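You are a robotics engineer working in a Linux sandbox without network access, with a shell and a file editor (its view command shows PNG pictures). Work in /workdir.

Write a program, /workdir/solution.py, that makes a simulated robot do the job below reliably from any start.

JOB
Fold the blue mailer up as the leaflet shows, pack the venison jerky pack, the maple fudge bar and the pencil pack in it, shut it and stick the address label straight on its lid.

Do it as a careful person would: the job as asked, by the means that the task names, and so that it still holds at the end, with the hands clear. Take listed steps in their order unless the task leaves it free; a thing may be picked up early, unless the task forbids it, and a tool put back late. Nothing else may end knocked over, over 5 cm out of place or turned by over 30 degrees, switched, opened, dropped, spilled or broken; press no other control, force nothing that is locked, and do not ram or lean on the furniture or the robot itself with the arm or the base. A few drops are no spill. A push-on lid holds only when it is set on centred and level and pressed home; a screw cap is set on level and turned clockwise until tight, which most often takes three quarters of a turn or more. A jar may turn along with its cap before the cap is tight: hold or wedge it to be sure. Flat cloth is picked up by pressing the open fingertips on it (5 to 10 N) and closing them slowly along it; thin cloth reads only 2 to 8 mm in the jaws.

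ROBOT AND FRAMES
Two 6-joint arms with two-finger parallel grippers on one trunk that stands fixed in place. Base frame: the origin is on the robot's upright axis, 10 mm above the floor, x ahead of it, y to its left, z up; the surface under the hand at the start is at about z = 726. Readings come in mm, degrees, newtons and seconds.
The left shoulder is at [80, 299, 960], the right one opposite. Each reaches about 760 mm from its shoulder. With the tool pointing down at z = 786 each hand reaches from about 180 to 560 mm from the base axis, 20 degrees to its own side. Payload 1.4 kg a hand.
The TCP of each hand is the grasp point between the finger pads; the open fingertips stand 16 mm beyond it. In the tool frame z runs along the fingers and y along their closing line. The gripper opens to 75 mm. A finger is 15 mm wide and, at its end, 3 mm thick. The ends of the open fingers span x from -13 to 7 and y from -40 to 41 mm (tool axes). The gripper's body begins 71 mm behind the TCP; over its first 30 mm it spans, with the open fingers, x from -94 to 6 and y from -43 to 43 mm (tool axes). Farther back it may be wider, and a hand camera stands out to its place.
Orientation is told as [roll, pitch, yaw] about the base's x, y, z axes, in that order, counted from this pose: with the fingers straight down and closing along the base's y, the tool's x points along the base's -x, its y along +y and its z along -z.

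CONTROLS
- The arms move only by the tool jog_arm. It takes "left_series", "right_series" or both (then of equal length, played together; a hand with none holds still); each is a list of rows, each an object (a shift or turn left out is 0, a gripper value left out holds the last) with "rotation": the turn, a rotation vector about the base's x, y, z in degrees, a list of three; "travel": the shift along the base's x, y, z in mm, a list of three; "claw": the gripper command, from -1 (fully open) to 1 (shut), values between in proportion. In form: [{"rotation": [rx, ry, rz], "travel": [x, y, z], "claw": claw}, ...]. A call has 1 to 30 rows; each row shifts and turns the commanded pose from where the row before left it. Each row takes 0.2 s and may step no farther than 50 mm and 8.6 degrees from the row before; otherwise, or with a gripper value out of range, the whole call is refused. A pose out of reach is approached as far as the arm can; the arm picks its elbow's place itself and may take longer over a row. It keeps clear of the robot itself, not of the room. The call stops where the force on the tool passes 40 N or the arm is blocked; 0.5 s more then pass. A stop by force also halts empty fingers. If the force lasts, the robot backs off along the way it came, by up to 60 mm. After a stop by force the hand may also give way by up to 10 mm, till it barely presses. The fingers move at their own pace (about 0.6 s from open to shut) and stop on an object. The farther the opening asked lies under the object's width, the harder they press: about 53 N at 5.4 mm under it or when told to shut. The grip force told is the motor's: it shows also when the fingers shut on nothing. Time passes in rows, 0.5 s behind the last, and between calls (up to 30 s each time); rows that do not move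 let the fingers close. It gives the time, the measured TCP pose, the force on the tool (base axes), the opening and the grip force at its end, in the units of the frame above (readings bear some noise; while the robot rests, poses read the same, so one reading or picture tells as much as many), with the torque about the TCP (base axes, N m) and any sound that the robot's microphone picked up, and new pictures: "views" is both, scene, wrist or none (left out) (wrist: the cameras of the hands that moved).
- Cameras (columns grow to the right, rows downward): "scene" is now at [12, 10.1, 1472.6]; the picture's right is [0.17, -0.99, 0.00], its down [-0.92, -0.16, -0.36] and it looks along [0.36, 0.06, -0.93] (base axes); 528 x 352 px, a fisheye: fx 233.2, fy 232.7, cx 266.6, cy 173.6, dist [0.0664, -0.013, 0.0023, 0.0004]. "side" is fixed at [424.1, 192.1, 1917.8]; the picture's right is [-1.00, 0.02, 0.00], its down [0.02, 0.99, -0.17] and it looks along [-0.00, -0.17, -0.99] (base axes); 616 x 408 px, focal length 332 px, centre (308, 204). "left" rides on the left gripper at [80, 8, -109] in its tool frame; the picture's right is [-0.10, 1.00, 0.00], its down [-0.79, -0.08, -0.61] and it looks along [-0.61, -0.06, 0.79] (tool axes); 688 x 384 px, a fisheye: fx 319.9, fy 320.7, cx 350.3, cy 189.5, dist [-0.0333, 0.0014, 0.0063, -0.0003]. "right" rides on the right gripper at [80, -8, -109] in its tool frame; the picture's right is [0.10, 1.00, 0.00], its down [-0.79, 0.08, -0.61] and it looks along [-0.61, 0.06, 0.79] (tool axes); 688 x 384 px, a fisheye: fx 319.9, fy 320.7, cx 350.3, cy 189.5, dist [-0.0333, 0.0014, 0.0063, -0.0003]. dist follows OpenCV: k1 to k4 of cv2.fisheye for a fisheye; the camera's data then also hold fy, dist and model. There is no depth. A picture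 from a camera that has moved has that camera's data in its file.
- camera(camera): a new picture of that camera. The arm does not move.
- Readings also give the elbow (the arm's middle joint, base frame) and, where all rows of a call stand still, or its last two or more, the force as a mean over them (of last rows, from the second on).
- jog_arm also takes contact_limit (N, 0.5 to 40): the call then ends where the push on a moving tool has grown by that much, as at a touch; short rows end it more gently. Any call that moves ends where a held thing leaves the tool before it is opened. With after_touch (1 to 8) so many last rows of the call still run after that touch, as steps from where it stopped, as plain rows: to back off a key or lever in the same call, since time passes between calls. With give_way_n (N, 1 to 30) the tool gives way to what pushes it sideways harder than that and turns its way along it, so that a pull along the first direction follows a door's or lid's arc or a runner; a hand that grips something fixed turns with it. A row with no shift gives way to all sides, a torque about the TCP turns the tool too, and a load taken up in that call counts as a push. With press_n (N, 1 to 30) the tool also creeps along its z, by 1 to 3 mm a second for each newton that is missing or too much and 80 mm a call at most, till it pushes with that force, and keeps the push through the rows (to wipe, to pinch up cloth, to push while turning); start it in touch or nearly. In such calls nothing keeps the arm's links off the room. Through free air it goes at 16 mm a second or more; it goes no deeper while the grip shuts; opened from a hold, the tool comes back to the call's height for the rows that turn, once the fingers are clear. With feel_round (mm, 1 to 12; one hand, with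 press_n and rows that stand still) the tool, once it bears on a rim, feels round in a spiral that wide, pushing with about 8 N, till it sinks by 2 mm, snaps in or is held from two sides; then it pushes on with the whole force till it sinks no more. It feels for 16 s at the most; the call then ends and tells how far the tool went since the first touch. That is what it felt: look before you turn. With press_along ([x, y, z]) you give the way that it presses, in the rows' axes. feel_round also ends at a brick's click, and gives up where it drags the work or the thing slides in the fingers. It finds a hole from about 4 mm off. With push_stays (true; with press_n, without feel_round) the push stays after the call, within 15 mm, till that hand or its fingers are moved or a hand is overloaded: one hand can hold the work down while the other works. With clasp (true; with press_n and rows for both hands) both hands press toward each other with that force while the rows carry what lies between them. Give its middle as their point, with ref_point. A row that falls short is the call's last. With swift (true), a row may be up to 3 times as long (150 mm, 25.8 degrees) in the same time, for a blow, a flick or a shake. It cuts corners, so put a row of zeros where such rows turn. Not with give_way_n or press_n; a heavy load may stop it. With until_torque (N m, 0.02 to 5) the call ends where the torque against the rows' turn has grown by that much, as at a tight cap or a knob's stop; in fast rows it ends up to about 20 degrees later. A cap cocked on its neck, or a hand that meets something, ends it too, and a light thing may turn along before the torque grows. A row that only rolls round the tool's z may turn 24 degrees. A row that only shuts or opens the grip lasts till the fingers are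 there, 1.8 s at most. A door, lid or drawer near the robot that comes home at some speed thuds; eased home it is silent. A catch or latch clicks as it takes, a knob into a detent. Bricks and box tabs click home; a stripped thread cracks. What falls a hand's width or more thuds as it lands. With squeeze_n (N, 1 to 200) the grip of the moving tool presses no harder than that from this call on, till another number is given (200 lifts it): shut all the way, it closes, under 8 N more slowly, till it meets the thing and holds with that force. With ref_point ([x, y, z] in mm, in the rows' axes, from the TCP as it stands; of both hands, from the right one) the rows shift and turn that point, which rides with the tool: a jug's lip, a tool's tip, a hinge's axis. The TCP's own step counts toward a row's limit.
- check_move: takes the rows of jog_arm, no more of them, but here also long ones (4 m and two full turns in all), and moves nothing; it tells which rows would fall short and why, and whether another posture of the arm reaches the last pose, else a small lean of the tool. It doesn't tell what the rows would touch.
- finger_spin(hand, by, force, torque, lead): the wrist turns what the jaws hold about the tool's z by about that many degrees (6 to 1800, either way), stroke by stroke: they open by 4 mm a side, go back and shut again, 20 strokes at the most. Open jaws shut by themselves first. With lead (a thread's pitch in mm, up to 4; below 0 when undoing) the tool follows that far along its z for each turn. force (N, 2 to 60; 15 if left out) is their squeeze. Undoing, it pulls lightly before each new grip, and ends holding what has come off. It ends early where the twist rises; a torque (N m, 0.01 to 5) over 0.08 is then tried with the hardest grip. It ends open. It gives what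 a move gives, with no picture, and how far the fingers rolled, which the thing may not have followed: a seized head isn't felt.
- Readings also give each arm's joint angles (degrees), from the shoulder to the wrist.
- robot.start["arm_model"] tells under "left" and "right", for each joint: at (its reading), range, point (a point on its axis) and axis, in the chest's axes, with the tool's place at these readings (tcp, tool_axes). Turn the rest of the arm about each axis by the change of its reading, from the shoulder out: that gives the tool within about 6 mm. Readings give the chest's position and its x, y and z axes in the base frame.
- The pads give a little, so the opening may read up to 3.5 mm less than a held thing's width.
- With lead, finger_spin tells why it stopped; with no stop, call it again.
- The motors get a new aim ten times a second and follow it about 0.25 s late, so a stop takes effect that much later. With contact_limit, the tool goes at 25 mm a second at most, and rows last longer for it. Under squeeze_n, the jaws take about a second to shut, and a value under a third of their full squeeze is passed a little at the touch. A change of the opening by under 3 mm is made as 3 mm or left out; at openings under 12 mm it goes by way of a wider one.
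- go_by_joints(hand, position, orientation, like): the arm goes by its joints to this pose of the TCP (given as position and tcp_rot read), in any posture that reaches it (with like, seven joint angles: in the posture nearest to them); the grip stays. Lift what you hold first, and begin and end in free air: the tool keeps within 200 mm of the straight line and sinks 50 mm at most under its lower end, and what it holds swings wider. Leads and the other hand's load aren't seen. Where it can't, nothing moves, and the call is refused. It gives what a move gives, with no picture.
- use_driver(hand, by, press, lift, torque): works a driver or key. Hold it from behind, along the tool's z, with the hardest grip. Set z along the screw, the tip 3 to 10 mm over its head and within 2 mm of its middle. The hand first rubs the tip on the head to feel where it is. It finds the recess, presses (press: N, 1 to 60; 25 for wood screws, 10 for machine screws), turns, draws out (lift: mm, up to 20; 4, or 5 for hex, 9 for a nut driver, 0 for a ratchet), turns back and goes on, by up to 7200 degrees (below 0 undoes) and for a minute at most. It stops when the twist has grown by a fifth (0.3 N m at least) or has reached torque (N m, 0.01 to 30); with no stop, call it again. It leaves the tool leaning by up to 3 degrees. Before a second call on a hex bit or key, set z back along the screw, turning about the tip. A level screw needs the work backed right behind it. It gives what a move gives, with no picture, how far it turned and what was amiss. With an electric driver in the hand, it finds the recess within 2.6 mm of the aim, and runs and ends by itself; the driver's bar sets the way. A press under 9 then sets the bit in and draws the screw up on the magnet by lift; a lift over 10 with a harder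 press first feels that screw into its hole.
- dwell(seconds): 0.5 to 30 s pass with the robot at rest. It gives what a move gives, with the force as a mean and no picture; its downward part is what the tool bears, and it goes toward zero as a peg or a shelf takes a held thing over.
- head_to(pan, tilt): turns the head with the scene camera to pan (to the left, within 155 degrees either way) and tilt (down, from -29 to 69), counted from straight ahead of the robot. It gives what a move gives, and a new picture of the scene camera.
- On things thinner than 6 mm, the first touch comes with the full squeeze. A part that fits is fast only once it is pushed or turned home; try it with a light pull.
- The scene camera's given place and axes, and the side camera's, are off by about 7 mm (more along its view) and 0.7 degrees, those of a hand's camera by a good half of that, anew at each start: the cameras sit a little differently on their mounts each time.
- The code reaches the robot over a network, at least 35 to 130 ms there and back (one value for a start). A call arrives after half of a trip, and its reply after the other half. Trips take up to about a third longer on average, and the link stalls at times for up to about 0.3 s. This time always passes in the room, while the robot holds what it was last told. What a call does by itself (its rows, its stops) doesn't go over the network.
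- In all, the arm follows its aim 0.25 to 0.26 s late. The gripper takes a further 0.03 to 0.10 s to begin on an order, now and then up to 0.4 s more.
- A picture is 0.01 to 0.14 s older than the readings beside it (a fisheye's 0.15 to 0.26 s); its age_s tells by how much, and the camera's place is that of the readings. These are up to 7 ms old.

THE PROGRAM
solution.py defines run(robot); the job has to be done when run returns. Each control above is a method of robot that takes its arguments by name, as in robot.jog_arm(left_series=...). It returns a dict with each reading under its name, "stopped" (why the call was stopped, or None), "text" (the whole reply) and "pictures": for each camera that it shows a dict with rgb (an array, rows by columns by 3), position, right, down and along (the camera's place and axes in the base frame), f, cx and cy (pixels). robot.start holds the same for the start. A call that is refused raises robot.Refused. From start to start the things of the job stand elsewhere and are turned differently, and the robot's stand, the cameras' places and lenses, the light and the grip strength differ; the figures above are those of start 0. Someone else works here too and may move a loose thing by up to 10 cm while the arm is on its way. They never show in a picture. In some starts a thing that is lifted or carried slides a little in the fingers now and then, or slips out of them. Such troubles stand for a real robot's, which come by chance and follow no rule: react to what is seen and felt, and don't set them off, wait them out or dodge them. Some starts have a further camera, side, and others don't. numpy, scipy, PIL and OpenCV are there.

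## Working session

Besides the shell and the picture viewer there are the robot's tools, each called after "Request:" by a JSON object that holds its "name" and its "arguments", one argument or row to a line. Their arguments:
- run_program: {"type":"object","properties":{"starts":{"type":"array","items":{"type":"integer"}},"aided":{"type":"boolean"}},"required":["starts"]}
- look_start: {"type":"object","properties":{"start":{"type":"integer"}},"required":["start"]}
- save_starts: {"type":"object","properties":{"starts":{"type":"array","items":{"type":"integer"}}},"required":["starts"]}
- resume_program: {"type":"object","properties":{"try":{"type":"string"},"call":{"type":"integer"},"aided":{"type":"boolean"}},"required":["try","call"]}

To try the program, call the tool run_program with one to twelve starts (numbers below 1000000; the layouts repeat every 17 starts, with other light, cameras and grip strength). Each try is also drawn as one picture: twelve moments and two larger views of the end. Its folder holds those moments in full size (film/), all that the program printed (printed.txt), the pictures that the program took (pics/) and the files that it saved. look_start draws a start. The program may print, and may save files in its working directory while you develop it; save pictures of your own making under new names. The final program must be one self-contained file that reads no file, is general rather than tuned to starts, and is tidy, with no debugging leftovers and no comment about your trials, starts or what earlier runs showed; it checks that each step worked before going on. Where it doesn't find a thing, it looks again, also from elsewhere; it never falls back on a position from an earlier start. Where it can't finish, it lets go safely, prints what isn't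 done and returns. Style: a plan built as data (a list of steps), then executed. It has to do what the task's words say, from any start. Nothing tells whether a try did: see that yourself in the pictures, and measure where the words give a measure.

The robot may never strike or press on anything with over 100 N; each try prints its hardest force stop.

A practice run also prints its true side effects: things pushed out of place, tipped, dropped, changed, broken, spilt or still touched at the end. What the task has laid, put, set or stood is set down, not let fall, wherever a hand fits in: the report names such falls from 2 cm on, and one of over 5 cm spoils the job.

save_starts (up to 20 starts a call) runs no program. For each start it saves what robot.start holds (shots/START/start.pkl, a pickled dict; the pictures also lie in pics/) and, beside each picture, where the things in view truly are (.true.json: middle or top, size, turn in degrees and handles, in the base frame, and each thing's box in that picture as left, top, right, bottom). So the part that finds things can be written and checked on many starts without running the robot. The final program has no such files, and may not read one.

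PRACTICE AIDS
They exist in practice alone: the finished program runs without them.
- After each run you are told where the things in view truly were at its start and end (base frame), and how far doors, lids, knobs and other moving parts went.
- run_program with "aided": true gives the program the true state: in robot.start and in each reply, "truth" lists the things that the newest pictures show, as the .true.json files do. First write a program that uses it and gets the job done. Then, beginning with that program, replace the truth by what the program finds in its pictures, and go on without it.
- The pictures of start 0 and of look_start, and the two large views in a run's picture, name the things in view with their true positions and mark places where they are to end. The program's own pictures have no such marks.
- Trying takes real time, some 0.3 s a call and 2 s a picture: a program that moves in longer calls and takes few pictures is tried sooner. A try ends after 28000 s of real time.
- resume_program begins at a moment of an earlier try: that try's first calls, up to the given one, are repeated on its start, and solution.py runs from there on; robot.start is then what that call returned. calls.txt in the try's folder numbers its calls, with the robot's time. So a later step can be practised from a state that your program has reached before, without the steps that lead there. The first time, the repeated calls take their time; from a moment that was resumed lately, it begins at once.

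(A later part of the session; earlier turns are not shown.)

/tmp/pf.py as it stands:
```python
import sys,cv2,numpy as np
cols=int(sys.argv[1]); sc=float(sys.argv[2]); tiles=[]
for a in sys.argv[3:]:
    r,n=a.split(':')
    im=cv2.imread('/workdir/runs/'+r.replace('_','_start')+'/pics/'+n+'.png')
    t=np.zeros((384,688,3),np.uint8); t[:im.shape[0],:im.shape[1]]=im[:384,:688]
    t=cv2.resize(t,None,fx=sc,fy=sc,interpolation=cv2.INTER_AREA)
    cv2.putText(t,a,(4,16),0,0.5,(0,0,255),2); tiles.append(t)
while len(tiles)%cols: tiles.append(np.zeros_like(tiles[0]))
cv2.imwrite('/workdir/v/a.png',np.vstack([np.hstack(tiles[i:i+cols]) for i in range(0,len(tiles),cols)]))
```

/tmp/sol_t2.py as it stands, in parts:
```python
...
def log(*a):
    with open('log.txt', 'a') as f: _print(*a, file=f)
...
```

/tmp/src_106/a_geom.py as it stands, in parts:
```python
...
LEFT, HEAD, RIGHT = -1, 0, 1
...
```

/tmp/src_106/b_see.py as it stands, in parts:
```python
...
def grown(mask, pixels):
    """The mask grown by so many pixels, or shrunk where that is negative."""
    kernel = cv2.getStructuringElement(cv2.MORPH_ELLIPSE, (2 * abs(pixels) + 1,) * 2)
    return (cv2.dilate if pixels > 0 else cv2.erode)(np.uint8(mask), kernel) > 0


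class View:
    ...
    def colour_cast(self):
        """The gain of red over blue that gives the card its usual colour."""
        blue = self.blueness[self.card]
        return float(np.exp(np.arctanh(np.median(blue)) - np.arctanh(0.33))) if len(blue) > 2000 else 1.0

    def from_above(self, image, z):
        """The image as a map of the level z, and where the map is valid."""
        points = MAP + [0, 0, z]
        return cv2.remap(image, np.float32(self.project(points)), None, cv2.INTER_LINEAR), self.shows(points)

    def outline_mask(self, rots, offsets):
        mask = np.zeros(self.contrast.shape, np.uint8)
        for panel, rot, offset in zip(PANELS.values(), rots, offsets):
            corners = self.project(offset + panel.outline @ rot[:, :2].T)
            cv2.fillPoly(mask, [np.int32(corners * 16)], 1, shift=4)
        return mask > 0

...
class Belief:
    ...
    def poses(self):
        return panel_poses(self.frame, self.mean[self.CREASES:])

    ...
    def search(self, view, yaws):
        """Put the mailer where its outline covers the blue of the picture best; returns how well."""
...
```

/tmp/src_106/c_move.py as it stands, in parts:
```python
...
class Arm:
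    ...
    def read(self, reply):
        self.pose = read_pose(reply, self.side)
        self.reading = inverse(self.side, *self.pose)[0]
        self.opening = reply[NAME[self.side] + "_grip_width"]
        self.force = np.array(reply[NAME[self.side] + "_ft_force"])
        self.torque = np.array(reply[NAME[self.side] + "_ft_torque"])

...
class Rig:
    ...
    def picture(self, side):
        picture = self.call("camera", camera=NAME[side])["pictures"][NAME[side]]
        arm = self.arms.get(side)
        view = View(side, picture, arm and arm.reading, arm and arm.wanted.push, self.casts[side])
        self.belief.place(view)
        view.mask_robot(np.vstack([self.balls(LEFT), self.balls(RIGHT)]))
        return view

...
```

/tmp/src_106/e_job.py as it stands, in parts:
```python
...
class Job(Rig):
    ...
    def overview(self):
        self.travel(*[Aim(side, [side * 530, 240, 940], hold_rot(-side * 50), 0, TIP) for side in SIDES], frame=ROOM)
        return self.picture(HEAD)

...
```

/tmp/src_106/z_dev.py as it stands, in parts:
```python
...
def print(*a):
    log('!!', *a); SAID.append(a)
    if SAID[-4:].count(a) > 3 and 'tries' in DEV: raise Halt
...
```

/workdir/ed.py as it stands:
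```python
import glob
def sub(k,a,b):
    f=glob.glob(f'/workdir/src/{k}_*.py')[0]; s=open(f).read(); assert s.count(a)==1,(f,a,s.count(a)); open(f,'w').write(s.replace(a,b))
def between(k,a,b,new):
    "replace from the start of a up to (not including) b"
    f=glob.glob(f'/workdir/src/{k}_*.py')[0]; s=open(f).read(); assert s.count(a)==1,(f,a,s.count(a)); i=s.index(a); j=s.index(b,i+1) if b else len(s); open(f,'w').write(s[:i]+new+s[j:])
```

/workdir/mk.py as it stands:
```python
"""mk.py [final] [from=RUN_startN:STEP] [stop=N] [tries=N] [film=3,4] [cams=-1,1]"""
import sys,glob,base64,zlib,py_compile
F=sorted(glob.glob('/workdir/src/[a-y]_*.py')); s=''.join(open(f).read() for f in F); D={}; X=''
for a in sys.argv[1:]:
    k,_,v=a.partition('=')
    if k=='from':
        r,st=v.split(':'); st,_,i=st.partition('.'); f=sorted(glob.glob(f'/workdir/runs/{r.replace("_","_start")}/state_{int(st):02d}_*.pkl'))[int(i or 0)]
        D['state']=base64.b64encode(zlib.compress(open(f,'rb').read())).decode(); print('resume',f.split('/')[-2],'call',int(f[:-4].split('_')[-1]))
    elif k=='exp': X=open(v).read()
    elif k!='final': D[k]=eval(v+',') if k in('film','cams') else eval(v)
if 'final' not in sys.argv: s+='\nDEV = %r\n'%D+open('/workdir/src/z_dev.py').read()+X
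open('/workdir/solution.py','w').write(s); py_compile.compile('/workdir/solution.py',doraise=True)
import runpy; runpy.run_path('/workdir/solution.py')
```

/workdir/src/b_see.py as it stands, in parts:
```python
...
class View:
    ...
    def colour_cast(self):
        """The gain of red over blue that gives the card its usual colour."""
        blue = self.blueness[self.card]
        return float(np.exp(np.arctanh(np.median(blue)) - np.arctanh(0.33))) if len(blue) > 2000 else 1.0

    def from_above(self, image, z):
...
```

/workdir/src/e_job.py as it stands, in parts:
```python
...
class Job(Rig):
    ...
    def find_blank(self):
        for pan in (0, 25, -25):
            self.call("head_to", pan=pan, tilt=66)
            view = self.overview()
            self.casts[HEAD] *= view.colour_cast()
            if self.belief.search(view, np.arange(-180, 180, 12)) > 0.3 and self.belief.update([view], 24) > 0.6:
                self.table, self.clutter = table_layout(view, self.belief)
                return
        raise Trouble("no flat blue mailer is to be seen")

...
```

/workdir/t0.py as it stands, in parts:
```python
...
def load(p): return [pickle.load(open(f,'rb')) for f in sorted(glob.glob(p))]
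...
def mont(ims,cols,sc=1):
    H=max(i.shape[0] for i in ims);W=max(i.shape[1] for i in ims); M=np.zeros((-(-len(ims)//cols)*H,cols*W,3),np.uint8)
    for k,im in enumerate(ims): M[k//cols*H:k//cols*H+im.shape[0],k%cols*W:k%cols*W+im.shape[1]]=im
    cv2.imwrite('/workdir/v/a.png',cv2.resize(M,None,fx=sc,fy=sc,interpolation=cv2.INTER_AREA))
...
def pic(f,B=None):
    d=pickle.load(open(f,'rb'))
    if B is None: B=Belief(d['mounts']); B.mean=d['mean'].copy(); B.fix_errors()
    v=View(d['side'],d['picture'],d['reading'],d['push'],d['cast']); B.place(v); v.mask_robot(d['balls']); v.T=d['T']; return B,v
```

```bash
cd /workdir && cat > /tmp/survey.py <<'E'
import cv2,numpy as np,glob,re,pickle,os
np.set_printoptions(precision=2,suppress=True,linewidth=200)
D={}
for d in sorted(glob.glob('/workdir/runs/*_start*'))[::-1]+glob.glob('/workdir/shots/*'):
    n=int(re.search(r'(\d+)$',d)[1])
    if all(os.path.exists(f'{d}/pics/000_{c}.png') for c in('left','right','scene')):
        if 'runs' in d and n<17: continue
        D[n]=d
print(len(D))
R={}
for n,d in sorted(D.items()):
    row=[]
    for c in('left','scene','right'):
        im=cv2.imread(f'{d}/pics/000_{c}.png')[...,::-1].astype(float)
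        p=(im[345:380,200:500] if c!='scene' else im[240:262,170:230]).reshape(-1,3)
        m=np.median(p,0); m=p.mean(0)
        row+=[np.log(m[0]/m[2])/2, np.log(m[1]/np.sqrt(m[0]*m[2])), m[1], (im[...,1]>250).mean()]
    R[n]=row
A=np.array(list(R.values())); N=np.array(list(R))
for k,name in enumerate([c+' '+x for c in('left','scene','right') for x in('r/b','g','lvl','sat')]):
    o=np.argsort(A[:,k]); print(name,np.percentile(A[:,k],[0,5,25,50,75,95,100]),'low',N[o[:4]],'high',N[o[-5:]],A[o[-5:],k])
pickle.dump((N,A,D),open('/tmp/survey.pkl','wb'))
print(np.corrcoef(A.T))
E
./py /tmp/survey.py; ./py /tmp/pf.py 3 0.6 106_3033:000_left 106_3033:000_scene 106_3033:000_right 106_3032:000_left 106_3032:000_scene 106_3032:000_right
```

```text
161
left r/b [-0.1  -0.03  0.01  0.03  0.06  0.09  0.14] low [  11 5003    9 2029] high [2042   13   67 5014 2008] [0.1  0.1  0.11 0.12 0.14]
left g [-0.03 -0.03 -0.01 -0.01  0.    0.02  0.03] low [2009 3015 3025 2039] high [5017   13   82    1   11] [0.02 0.02 0.02 0.02 0.03]
left lvl [ 46.09  57.08  65.36  73.85  81.74  91.33 104.26] low [2046 3003 5003   33] high [  55 2039   70 5002 5015] [ 92.44  94.35  95.25  98.22 104.26]
left sat [0.   0.   0.   0.01 0.06 0.2  0.34] low [ 9 18 34 35] high [  39   67   84   61 2039] [0.26 0.27 0.29 0.32 0.34]
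scene r/b [-0.41 -0.15 -0.    0.04  0.12  0.24  0.29] low [3019 1005 3026   31] high [5017 2061 2025 2002   30] [0.27 0.29 0.29 0.29 0.29]
scene g [-0.12 -0.06 -0.03 -0.01  0.03  0.08  0.12] low [  83   10   55 2045] high [5007    1   33 1013 5016] [0.09 0.1  0.1  0.11 0.12]
scene lvl [ 43.38  52.09  63.4   71.2  127.36 206.33 247.14] low [3023 3005   68    7] high [2055 2007 5007   39    5] [216.47 222.75 231.31 231.91 247.14]
scene sat [0.   0.   0.   0.03 0.07 0.11 0.24] low [10 11 31 30] high [  97    5    0 3032    1] [0.14 0.17 0.18 0.21 0.24]
right r/b [-0.05 -0.02  0.01  0.04  0.07  0.1   0.26] low [2040 3021    9 2005] high [   8   33 5014   58 3033] [0.12 0.13 0.13 0.14 0.26]
right g [-0.05 -0.03 -0.01 -0.    0.    0.02  0.03] low [2007 3033 3013 5002] high [   7 2053    4   13 2013] [0.02 0.02 0.02 0.03 0.03]
right lvl [ 33.    54.04  63.89  70.6   76.66  85.49 100.17] low [  60 2001 2052 3023] high [   5 2003 3012 2011 2038] [ 89.68  90.04  95.31  97.48 100.17]
right sat [0.   0.   0.   0.02 0.06 0.19 0.3 ] low [ 4 13 12  9] high [2011 3030   25 2003 3012] [0.22 0.23 0.23 0.29 0.3 ]
[[ 1.    0.   -0.09 -0.01  0.2  -0.04 -0.13 -0.07  0.54  0.16 -0.15 -0.01]
 [ 0.    1.    0.06 -0.04  0.13  0.14 -0.01  0.01  0.15  0.37  0.04  0.07]
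 [-0.09  0.06  1.    0.55  0.04 -0.07  0.04  0.19 -0.09  0.03  0.28  0.13]
 [-0.01 -0.04  0.55  1.   -0.03 -0.09 -0.08  0.21  0.05 -0.02  0.23  0.19]
 [ 0.2   0.13  0.04 -0.03  1.    0.22  0.32 -0.    0.03  0.04 -0.01  0.07]
 [-0.04  0.14 -0.07 -0.09  0.22  1.    0.81  0.14  0.    0.1  -0.01  0.06]
 [-0.13 -0.01  0.04 -0.08  0.32  0.81  1.    0.2  -0.08 -0.13  0.07  0.13]
 [-0.07  0.01  0.19  0.21 -0.    0.14  0.2   1.    0.02 -0.04  0.17  0.17]
 [ 0.54  0.15 -0.09  0.05  0.03  0.   -0.08  0.02  1.   -0.03 -0.12  0.01]
 [ 0.16  0.37  0.03 -0.02  0.04  0.1  -0.13 -0.04 -0.03  1.    0.06  0.1 ]
 [-0.15  0.04  0.28  0.23 -0.01 -0.01  0.07  0.17 -0.12  0.06  1.    0.59]
 [-0.01  0.07  0.13  0.19  0.07  0.06  0.13  0.17  0.01  0.1   0.59  1.  ]]
```

View /workdir/v/a.png

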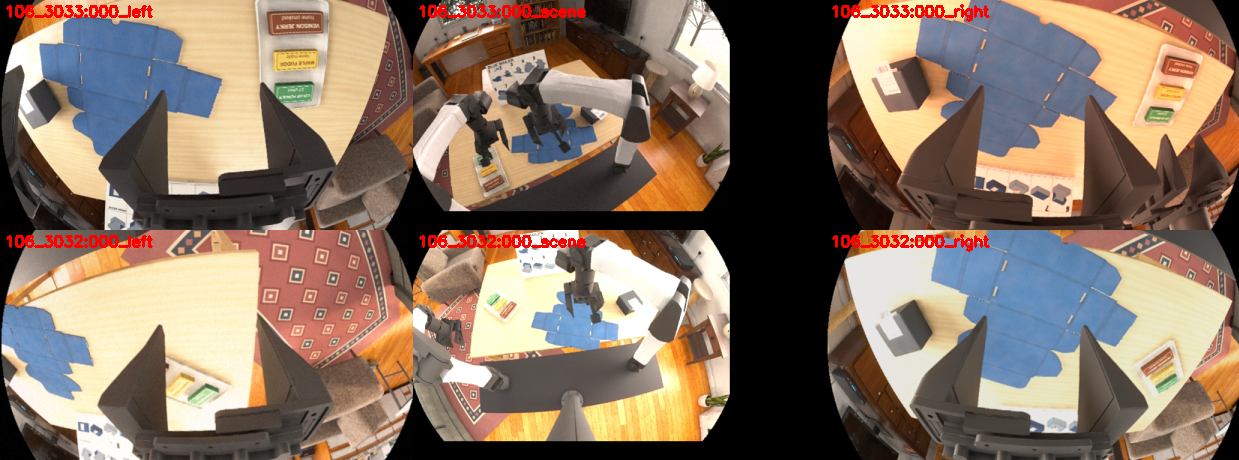

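```bash
cd /workdir && cat tl.py; echo ------; cat fp.py; echo -----; grep -n "class Clutter" -A22 src/*.py; grep -n "casts" src/*.py; grep -n "self.table\b\|job.table" src/[c-f]*.py | cut -c1-170
```

```text
from st import *
import sys
def toview(j,p):
    v=View(p['side'],p['picture'],p['reading'],p['push'],p['cast']); j.belief.place(v); v.mask_robot(p['balls']); return v
def headview(r):
    j=load(r,1); d='runs/'+r.replace('_','_start')
    fs=[f for f in sorted(glob.glob(d+'/p*_s.pkl')) if int(f.split('/')[-1][1:-6])<j.n-4]
    p=pickle.load(open(fs[-1],'rb')); return j,toview(j,p),p
def inner(fn,*a):
    L={}
    def tr(fr,ev,arg):
        if fr.f_code is fn.__code__ and ev=='return': L.update(fr.f_locals)
    sys.setprofile(tr)
    try: fn(*a)
    finally: sys.setprofile(None)
    return L
if __name__=='__main__':
    rows=[]
    for r in sys.argv[1:]:
        j,v,p=headview(r); L=inner(table_layout,v,j.belief)
        m=np.zeros(L['rgb'].shape,np.uint8); m[L['top']]=60; m[L['things']]=(0,200,0); m[L['printed']]=(0,0,255); m[L['feeder']]=(255,0,0)
        h=np.dstack([np.uint8(np.minimum(L['heights']*5,255))]*3)
        rows.append(np.hstack([x[::-1,::-1] for x in (np.uint8(L['rgb'][...,::-1]),m,h)]))
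    cv2.imwrite('v/a.png',cv2.resize(np.vstack(rows),None,fx=1.4,fy=1.4))
------
"""false finds of packs in saved hand pictures"""
import os; os.environ['OMP_NUM_THREADS']=os.environ['OPENBLAS_NUM_THREADS']='1'
from tl import *
from multiprocessing import Pool
def one(d):
    r=d[5:].replace('_start','_'); j=load(r,13); o=[]; n=0
    for f in sorted(glob.glob(d+'/p*_[lr].pkl')):
        p=pickle.load(open(f,'rb'))
        if p['step']>13: continue
        v=toview(j,p)
        for k in PACKS:
            F=j.spot(k,v); t=p['T'].get(k.name)
            if F and t:
                n+=1; e=np.linalg.norm(F.origin[:2]-t['centre'][:2])
                if e>15: o.append('%s:%s:%d:%.2f%s'%(k.name[:3],f[-9:-4],e,unit(v.eye-F.origin)[2],'E'*int(F.origin[2]>j.belief.table+20)))
    return ' '.join([r,str(n),*o])
with Pool(2) as p: print(*p.map(one,sorted(glob.glob('runs/'+sys.argv[1]+'_start*'))),sep='\n')
-----
src/c_move.py:33:class Clutter:
src/c_move.py-34-    """The things on the table, given as a map of their heights."""
src/c_move.py-35-
src/c_move.py-36-    def __init__(self, heights, table):
src/c_move.py-37-        self.heights, self.corner, self.pitch = heights, MAP[0, 0] + [0, 0, table], 2 * MAP_PITCH
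src/c_move.py-38-        solid = heights[::2, ::2, None] > np.arange(0, 400, self.pitch)
src/c_move.py-39-        self.field = np.full(solid.shape, 400.0)
src/c_move.py-40-        if solid.any():
src/c_move.py-41-            self.field = self.pitch * (distance_transform_edt(~solid) - distance_transform_edt(solid) + solid)
src/c_move.py-42-
src/c_move.py-43-    def distance(self, points):
src/c_move.py-44-        """Negative inside a thing."""
src/c_move.py-45-        return map_coordinates(self.field, (points - self.corner).T / self.pitch, order=1, mode="nearest")
src/c_move.py-46-
src/c_move.py-47-
src/c_move.py-48-class Arm:
src/c_move.py-49-    """What one arm was last asked to do, and the commands that make it do so."""
src/c_move.py-50-
src/c_move.py-51-    def __init__(self, side, reply):
src/c_move.py-52-        self.side = side
src/c_move.py-53-        self.jaws = reply[NAME[side] + "_grip_width"]
src/c_move.py-54-        self.read(reply)
src/c_move.py-55-        self.wanted = Row(self.reading, NO_PUSH, self.jaws, TIP)
src/c_move.py:122:        self.casts = dict.fromkeys(NAME, 1.0)
src/c_move.py:152:        view = View(side, picture, arm and arm.reading, arm and arm.wanted.push, self.casts[side])
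src/e_job.py:133:            self.casts[HEAD] *= view.colour_cast()
src/e_job.py:166:                self.casts[side] *= view.colour_cast() ** (1 / (1 + len(fits)))
src/z_dev.py:51:            pickle.dump(dict(side=side, picture=v.picture, reading=v.reading, push=v.push, cast=self.casts[side], balls=np.vstack([self.balls(LEFT), self.balls(RIGHT)]), mean=self.belief.mean.copy(), mounts=self.belief.mounts, T=dict(self.T), step=self.cur), open('p%03d_%s.pkl' % (self.n, NAME[side][0]), 'wb'))
src/e_job.py:113:        self.table = None
src/e_job.py:135:                self.table, self.clutter = table_layout(view, self.belief)
src/e_job.py:174:        self.table, self.clutter = table_layout(view, belief)
src/e_job.py:178:        self.table, self.clutter = table_layout(view, belief, [self.places[pack] for pack in PACKS])
src/e_job.py:185:        return find_pack(view, thing, self.belief.table + TRAY_FLOOR, self.table)
src/e_job.py:280:            return min(self.room_for(balls), within(self.table, frame.origin) - 50)
```

```bash
cd /workdir && cat > /tmp/e1.py <<'E'
from ed import *
sub('b','''        """The gain of red over blue that gives the card its usual colour."""
        blue = self.blueness[self.card]
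        return float(np.exp(np.arctanh(np.median(blue)) - np.arctanh(0.33))) if len(blue) > 2000 else 1.0
''','''        """The gain of red over blue that gives the card, the bluest large thing in view, its usual colour."""
        blue = np.sort(np.arctanh(self.blueness[self.clear]))
        return float(np.exp(np.median(blue[blue > blue[-2000] - 0.17]) - np.arctanh(0.33)))
''')
sub('e','''            view = self.overview()
            self.casts[HEAD] *= view.colour_cast()
            if self.belief''','''            self.casts[HEAD] *= self.overview().colour_cast()
            view = self.picture(HEAD)
            if self.belief''')
E
./py /tmp/e1.py; cat > /tmp/cc.py <<'E'
exec(open('/workdir/t0.py').read())
import re,os
D={}
for d in sorted(glob.glob('/workdir/runs/*_start*')):
    if glob.glob(d+'/state_01_*') and glob.glob(d+'/state_00_*') and int(d.split('/')[-1][:3])>=72: D[int(re.search(r'(\d+)$',d)[1])]=d
print(len(D)); pickle.dump(D,open('/tmp/devruns.pkl','wb'))
def job(n):
    d=D[n]; n1=min(int(f[:-4].split('_')[-1]) for f in glob.glob(d+'/state_01_*')); out=[]
    for f in sorted(glob.glob(d+'/p0*.pkl'))[:26]:
        if int(f.split('/')[-1][1:4])>n1: break
        try: B,v=pic(f)
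        except Exception as e: continue
        blue=v.blueness[v.card]; old=np.arctanh(np.median(blue))-np.arctanh(.33) if len(blue)>2000 else 0
        out.append((np.log(v.colour_cast())-old,len(blue),f[14:]))
    return out
from multiprocessing import Pool
R=sorted(sum(Pool(4).map(job,list(D)),[])); print(len(R),np.percentile([r[0] for r in R],[1,25,50,75,99])*100); print(R[:4],R[-4:]); print(sorted(r[1] for r in R)[:5])
E
nproc; time ./py /tmp/cc.py; python3 mk.py stop=1 tries=1
```

```text
2
105
2730 [-0.16 -0.05 -0.02 -0.01  0.01]
[(np.float64(-0.003545343875884996), 8224, '082_start67/p004_s.pkl'), (np.float64(-0.003177538514137254), 6995, '078_start30/p004_s.pkl'), (np.float64(-0.0027440488338470737), 15887, '095_start2046/p028_l.pkl'), (np.float64(-0.0025972872972487987), 6888, '080_start46/p004_s.pkl')] [(np.float64(0.0002261102199554669), 54698, '083_start80/p014_l.pkl'), (np.float64(0.0002594888210297325), 47891, '075_start9/p006_l.pkl'), (np.float64(0.000292122364044238), 67897, '075_start9/p033_r.pkl'), (np.float64(0.0003827214241027832), 45128, '088_start2029/p006_l.pkl')]
[6142, 6252, 6255, 6357, 6444]
real	1m0.447s
user	1m56.444s
sys	0m1.661s
```

Request:
{"name": "run_program", "arguments": {
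  "starts": [3032,3033],
  "aided": true
}}

```text
start 3032: the program ran to its end; ended at 126 s after 85 calls; force stops 0; side effects: none; picture: runs/109_start3032/film.png
truly, at the start (base frame, mm): blue mailer middle [341.0, -70.0, 746.0], turned -107.0 degrees; venison jerky pack middle [508.0, 330.0, 756.0], turned -39.0 degrees; blue mailer inside top [344.0, -71.0, 747.0], turned -107.0 degrees; maple fudge bar middle [561.0, 390.0, 756.0], turned -41.0 degrees; pencil pack middle [614.0, 450.0, 756.0], turned -43.0 degrees; address label middle [393.0, -436.0, 820.0], turned -71.0 degrees; blue mailer front wall middle [250.0, -42.0, 746.0], turned to -0.0 degrees (shut 90.0, open 0.0); blue mailer right front ear middle [214.0, -158.0, 746.0], turned to -0.0 degrees (shut 90.0, open 0.0); blue mailer right outer wall middle [300.0, -199.0, 746.0], turned to -0.0 degrees (shut 90.0, open 0.0); blue mailer right wall top middle [288.0, -237.0, 746.0], turned to 0.0 degrees (shut 90.0, open 0.0); blue mailer left front ear middle [287.0, 74.0, 746.0], turned to -0.0 degrees (shut 90.0, open 0.0); blue mailer back wall middle [432.0, -99.0, 746.0], turned to -0.0 degrees (shut 90.0, open 0.0); blue mailer right back ear middle [394.0, -214.0, 746.0], turned to 0.0 degrees (shut 90.0, open 0.0); blue mailer left outer wall middle [381.0, 58.0, 746.0], turned to -0.0 degrees (shut 90.0, open 0.0); blue mailer right inner wall middle [276.0, -274.0, 746.0], turned to 0.0 degrees (shut 90.0, open 0.0); blue mailer left wall top middle [393.0, 96.0, 746.0], turned to 0.0 degrees (shut 90.0, open 0.0)
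truly, at the end (base frame, mm): blue mailer middle [341.0, -70.0, 746.0], turned -107.0 degrees; venison jerky pack middle [508.0, 330.0, 756.0], turned -39.0 degrees; blue mailer inside top [344.0, -71.0, 747.0], turned -107.0 degrees; maple fudge bar middle [561.0, 390.0, 756.0], turned -41.0 degrees; pencil pack middle [614.0, 450.0, 756.0], turned -43.0 degrees; address label middle [393.0, -436.0, 820.0], turned -71.0 degrees; blue mailer right outer wall middle [300.0, -199.0, 746.0], turned to -0.0 degrees (shut 90.0, open 0.0); blue mailer right wall top middle [288.0, -237.0, 746.0], turned to 0.0 degrees (shut 90.0, open 0.0); blue mailer right front ear middle [214.0, -158.0, 746.0], turned to -0.0 degrees (shut 90.0, open 0.0); blue mailer left front ear middle [287.0, 74.0, 746.0], turned to -0.0 degrees (shut 90.0, open 0.0); blue mailer right inner wall middle [276.0, -274.0, 746.0], turned to 0.0 degrees (shut 90.0, open 0.0); blue mailer right back ear middle [394.0, -214.0, 746.0], turned to 0.0 degrees (shut 90.0, open 0.0); blue mailer left inner wall middle [405.0, 134.0, 746.0], turned to 0.0 degrees (shut 90.0, open 0.0); blue mailer left wall top middle [393.0, 96.0, 746.0], turned to 0.0 degrees (shut 90.0, open 0.0); blue mailer front wall middle [250.0, -42.0, 746.0], turned to -0.0 degrees (shut 90.0, open 0.0); blue mailer left outer wall middle [381.0, 58.0, 746.0], turned to -0.0 degrees (shut 90.0, open 0.0)
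truly, parts that move: blue mailer front wall turns from 90 (shut) to 0 (open) degrees: -0 at the start, -0 to -0 on the way, -0 at the end; blue mailer right front ear turns from 90 (shut) to 0 (open) degrees: -0 at the start, -0 to -0 on the way, -0 at the end; blue mailer right outer wall turns from 90 (shut) to 0 (open) degrees: -0 at the start, -0 to -0 on the way, -0 at the end; blue mailer right wall top turns from 90 (shut) to 0 (open) degrees: 0 at the start, 0 to 0 on the way, 0 at the end; blue mailer left front ear turns from 90 (shut) to 0 (open) degrees: -0 at the start, -0 to -0 on the way, -0 at the end; blue mailer back wall turns from 90 (shut) to 0 (open) degrees: -0 at the start, -0 to -0 on the way, -0 at the end; blue mailer right back ear turns from 90 (shut) to 0 (open) degrees: 0 at the start, 0 to 0 on the way, 0 at the end; blue mailer left outer wall turns from 90 (shut) to 0 (open) degrees: -0 at the start, -0 to -0 on the way, -0 at the end

start 3033: the program ran to its end; ended at 106 s after 65 calls; force stops 0; side effects: none; picture: runs/109_start3033/film.png
truly, at the start (base frame, mm): blue mailer middle [384.0, -113.0, 734.0], turned -109.0 degrees; venison jerky pack middle [284.0, 289.0, 744.0], turned -82.0 degrees; blue mailer inside top [388.0, -114.0, 735.0], turned -109.0 degrees; maple fudge bar middle [363.0, 296.0, 744.0], turned -84.0 degrees; pencil pack middle [443.0, 304.0, 744.0], turned -86.0 degrees; address label middle [378.0, -419.0, 807.0], turned -78.0 degrees; blue mailer left front ear middle [334.0, 32.0, 734.0], turned to -0.0 degrees (shut 90.0, open 0.0); blue mailer front wall middle [294.0, -82.0, 734.0], turned to 0.0 degrees (shut 90.0, open 0.0); blue mailer left inner wall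 middle [453.0, 90.0, 734.0], turned to 0.0 degrees (shut 90.0, open 0.0); blue mailer left wall top middle [440.0, 52.0, 734.0], turned to 0.0 degrees (shut 90.0, open 0.0); blue mailer left outer wall middle [427.0, 15.0, 734.0], turned to -0.0 degrees (shut 90.0, open 0.0); blue mailer right front ear middle [256.0, -198.0, 734.0], turned to -0.0 degrees (shut 90.0, open 0.0); treat tray middle [363.0, 296.0, 737.0], turned -84.0 degrees; blue mailer right outer wall middle [340.0, -241.0, 734.0], turned to -0.0 degrees (shut 90.0, open 0.0); blue mailer right wall top middle [327.0, -279.0, 734.0], turned to 0.0 degrees (shut 90.0, open 0.0); blue mailer back wall middle [474.0, -144.0, 734.0], turned to -0.0 degrees (shut 90.0, open 0.0)
truly, at the end (base frame, mm): blue mailer middle [384.0, -113.0, 734.0], turned -109.0 degrees; venison jerky pack middle [284.0, 289.0, 744.0], turned -82.0 degrees; blue mailer inside top [388.0, -114.0, 735.0], turned -109.0 degrees; maple fudge bar middle [363.0, 296.0, 744.0], turned -84.0 degrees; pencil pack middle [443.0, 304.0, 744.0], turned -86.0 degrees; address label middle [378.0, -419.0, 807.0], turned -78.0 degrees; label feeder middle [418.0, -410.0, 770.0], turned -78.0 degrees; treat tray middle [363.0, 296.0, 737.0], turned -84.0 degrees; blue mailer right inner wall middle [315.0, -316.0, 734.0], turned to 0.0 degrees (shut 90.0, open 0.0); blue mailer right wall top middle [327.0, -279.0, 734.0], turned to 0.0 degrees (shut 90.0, open 0.0); blue mailer left inner wall middle [453.0, 90.0, 734.0], turned to 0.0 degrees (shut 90.0, open 0.0); blue mailer right back ear middle [434.0, -258.0, 734.0], turned to 0.0 degrees (shut 90.0, open 0.0); blue mailer right outer wall middle [340.0, -241.0, 734.0], turned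 to -0.0 degrees (shut 90.0, open 0.0); blue mailer left front ear middle [334.0, 32.0, 734.0], turned to -0.0 degrees (shut 90.0, open 0.0); blue mailer left wall top middle [440.0, 52.0, 734.0], turned to 0.0 degrees (shut 90.0, open 0.0); blue mailer right lid wing middle [526.0, -282.0, 734.0], turned to 0.0 degrees (shut 90.0, open 0.0)
truly, parts that move: blue mailer left front ear turns from 90 (shut) to 0 (open) degrees: -0 at the start, -0 to -0 on the way, -0 at the end; blue mailer front wall turns from 90 (shut) to 0 (open) degrees: 0 at the start, 0 to 0 on the way, 0 at the end; blue mailer left inner wall turns from 90 (shut) to 0 (open) degrees: 0 at the start, 0 to 0 on the way, 0 at the end; blue mailer left wall top turns from 90 (shut) to 0 (open) degrees: 0 at the start, 0 to 0 on the way, 0 at the end; blue mailer left outer wall turns from 90 (shut) to 0 (open) degrees: -0 at the start, -0 to -0 on the way, -0 at the end; blue mailer right front ear turns from 90 (shut) to 0 (open) degrees: -0 at the start, -0 to -0 on the way, -0 at the end; blue mailer right outer wall turns from 90 (shut) to 0 (open) degrees: -0 at the start, -0 to -0 on the way, -0 at the end; blue mailer right wall top turns from 90 (shut) to 0 (open) degrees: 0 at the start, 0 to 0 on the way, 0 at the end
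```

```bash
cd /workdir && grep -h '!!\|spot\|==' runs/108_start303[23]/log.txt | head -50; ls runs/108_start3032/p*_s.pkl; cat st.py
```

```text
"""offline job from a saved state"""
import runpy,glob,pickle,numpy as np,os
G={}; exec(compile(open('/workdir/solution.py').read(),'/workdir/solution.py','exec'),G); G['log']=print; G['print']=print; globals().update({k:v for k,v in G.items() if k[:2]!='__'})
def load(run,step,i=0):
    f=sorted(glob.glob(f'/workdir/runs/{run.replace("_","_start")}/state_{step:02d}_*.pkl'))[i]
    J=G['_Job']; job=J.__new__(J); job.belief=Belief(None); job.arms={s:Arm.__new__(Arm) for s in SIDES}; job.views=None
    restore(job,pickle.load(open(f,'rb')))
    def play(rows,**k):
        for row in rows:
            for s,r in row.items(): a=job.arms[s]; a.wanted=r; a.reading=r.reading; a.pose=forward(s,r.reading)[:2]; a.opening=r.jaws; job.trace.append((s,r.reading,a.pose[0]))
    job.play=play; job.trace=[]; job.peek=job.sight=job.holds=lambda *a:None
    return job
def why(job,acts,frame=None):
    F=frame or job.belief.frame; print(' frame',F.origin,round(F.yaw))
    for side, shapes, tcps, rots, balls, owners in Needs(acts).hands:
        b=placed(balls,F.origin,F.axes); q,m=inverse(side,F.to_base(tcps),F.axes@rots); c=job.clutter.distance(b[:,:3])-b[:,3]; g=body_gaps(b); L=np.array([job.belief.leeway(side,*x) for x in zip(q,shapes)])
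        print('  ',side,'margin',round(m.min()),np.int32(q[m.argmin()]),'clutter',round(c.min()),np.int32(balls[c.argmin()]),'body',round(g.min()),np.int32(balls[g.argmin()]),'leeway',L.min(0))
def dry(k,step,i=0):
    os.system(f'rm -f /workdir/runs/dry_start0; ln -s /tmp/dry/{k} /workdir/runs/dry_start0'); j=load('dry_0',step,i); os.remove('/workdir/runs/dry_start0'); return jgrep: runs/108_start303[23]/log.txt: No such file or directory
ls: cannot access 'runs/108_start3032/p*_s.pkl': No such file or directory
```

```bash
cd /workdir && grep -h '!!\|spot\|==' runs/109_start303[23]/log.txt | head -50; ls runs/109_start3032/p*_s.pkl
cat > /tmp/heads.py <<'E'
"""collect overview head pictures with calibrated beliefs"""
exec(open('/workdir/t0.py').read())
D=pickle.load(open('/tmp/devruns.pkl','rb')); D[3033]='/workdir/runs/109_start3033'; D[3032]='/workdir/runs/109_start3032'
H={}
for n,d in D.items():
    fs=sorted(glob.glob(d+'/p0*_s.pkl')); n1=min([int(f[:-4].split('_')[-1]) for f in glob.glob(d+'/state_01_*')]+[999])
    fs=[f for f in fs if int(f.split('/')[-1][1:4])<n1-4]
    H[n]=[fs[0 if n not in(3032,3033) else 1],fs[-1]]
pickle.dump(H,open('/tmp/heads.pkl','wb'))
rows=[]
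for n,(f0,f) in H.items():
    B,v=pic(f)
    rgb, shown = v.from_above(v.rgb, B.table)
    card = v.from_above(np.uint8(v.outline_mask(*B.poses())), B.table)[0]>0
    beside=grown(card,13)&~grown(card,3)&shown
    rows.append((np.median(rgb[card],0)[1],n,np.median(rgb[card],0),np.median(rgb[beside],0),v.rgb.max()))
rows.sort(key=lambda r:r[0])
for r in rows[:3]+rows[10::15]+rows[-8:]: print(r[1:])
E
./py /tmp/heads.py
```

```text
== 0 find the blank and learn the arms' errors  call 0 t0
   59 spot venis s None
   59 spot maple s None
   59 spot penci s None
   59 spot addre s [ 1.8 -0.7  1.2]
   61 spot venis l None
   63 spot venis l None
   65 spot venis l None
   67 spot venis l None
   69 spot venis l None
   71 spot venis l None
   73 spot venis r None
   75 spot venis r None
   77 spot venis r None
   79 spot venis r None
   81 spot venis r None
   83 spot venis r None
!! find the blank and learn the arms' errors: the venison jerky pack is nowhere to be seen
== 0 find the blank and learn the arms' errors  call 85 t126
!! halt
== 0 find the blank and learn the arms' errors  call 0 t0
   59 spot venis s [ 0.7  0.7 -0.2]
   59 spot maple s [ 1.4  1.2 -0.8]
   59 spot penci s [ 0.5 -0.1 -0.7]
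   59 spot addre s [-0.6  0.5  0. ]
== 1 lift the front wall's edge  call 65 t106
!! halt
runs/109_start3032/p004_s.pkl
runs/109_start3032/p005_s.pkl
runs/109_start3032/p032_s.pkl
runs/109_start3032/p059_s.pkl
(2031, array([ 54.43,  80.48, 115.17], dtype=float32), array([183.1 , 160.46, 121.01], dtype=float32), np.float32(247.14612))
(2025, array([ 60.11,  87.22, 123.84], dtype=float32), array([177.52, 155.91, 116.73], dtype=float32), np.float32(230.09578))
(1016, array([ 59.18,  87.53, 125.41], dtype=float32), array([199.26, 181.44, 142.32], dtype=float32), np.float32(241.89125))
(68, array([ 67.38, 100.06, 142.2 ], dtype=float32), array([212.88, 183.61, 136.92], dtype=float32), np.float32(251.43355))
(1012, array([ 76.23, 108.92, 154.9 ], dtype=float32), array([216.42, 187.67, 144.72], dtype=float32), np.float32(242.45251))
(3013, array([ 78.67, 114.84, 164.25], dtype=float32), array([232.55, 202.79, 156.66], dtype=float32), np.float32(253.30542))
(55, array([ 80.52, 118.29, 166.07], dtype=float32), array([228.36, 200.83, 154.14], dtype=float32), np.float32(246.17307))
(15, array([ 85.03, 123.73, 174.65], dtype=float32), array([235.29, 211.78, 162.99], dtype=float32), np.float32(237.18341))
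(1015, array([ 86.36, 130.36, 180.73], dtype=float32), array([251.37, 232.56, 184.3 ], dtype=float32), np.float32(252.35597))
(2043, array([ 99.22, 145.04, 203.99], dtype=float32), array([243.44, 243.73, 202.39], dtype=float32), np.float32(244.37296))
(2039, array([ 97.87, 142.84, 202.69], dtype=float32), array([249.25, 244.72, 201.68], dtype=float32), np.float32(249.85312))
(2043, array([ 99.22, 145.04, 203.99], dtype=float32), array([243.44, 243.73, 202.39], dtype=float32), np.float32(244.37296))
(2011, array([ 97.99, 145.12, 203.37], dtype=float32), array([253.24, 243.39, 199.33], dtype=float32), np.float32(254.3134))
(2034, array([ 96.29, 145.23, 199.82], dtype=float32), array([248.25, 245.51, 198.94], dtype=float32), np.float32(248.251))
(0, array([ 99.39, 147.65, 203.22], dtype=float32), array([236.82, 237.25, 207.94], dtype=float32), np.float32(237.24988))
(2032, array([102.48, 152.47, 212.22], dtype=float32), array([251.  , 248.43, 206.25], dtype=float32), np.float32(252.3979))
(3032, array([111.62, 162.7 , 227.62], dtype=float32), array([233.86, 234.13, 231.44], dtype=float32), np.float32(234.1313))
(1, array([115.1 , 169.57, 235.66], dtype=float32), array([247.3 , 247.55, 228.36], dtype=float32), np.float32(247.54958))
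```

```bash
cd /workdir && cat > /tmp/maps.py <<'E'
exec(open('/workdir/t0.py').read())
H=pickle.load(open('/tmp/heads.pkl','rb')); ims=[]
for n in map(int,sys.argv[1:]):
    B,v=pic(H[n][1]); rgb,shown=v.from_above(v.rgb,B.table)
    im=np.ascontiguousarray(np.uint8(rgb*(0.4+0.6*shown[...,None]))[::-1,::-1,::-1]); cv2.putText(im,str(n),(4,190),0,0.5,(0,0,255),1); ims.append(im)
mont(ims,4)
E
./py /tmp/maps.py 3032 1 2032 0 2034 2011 2043 2039 2031 2025 1016 3033
```

```text
(no output)
```

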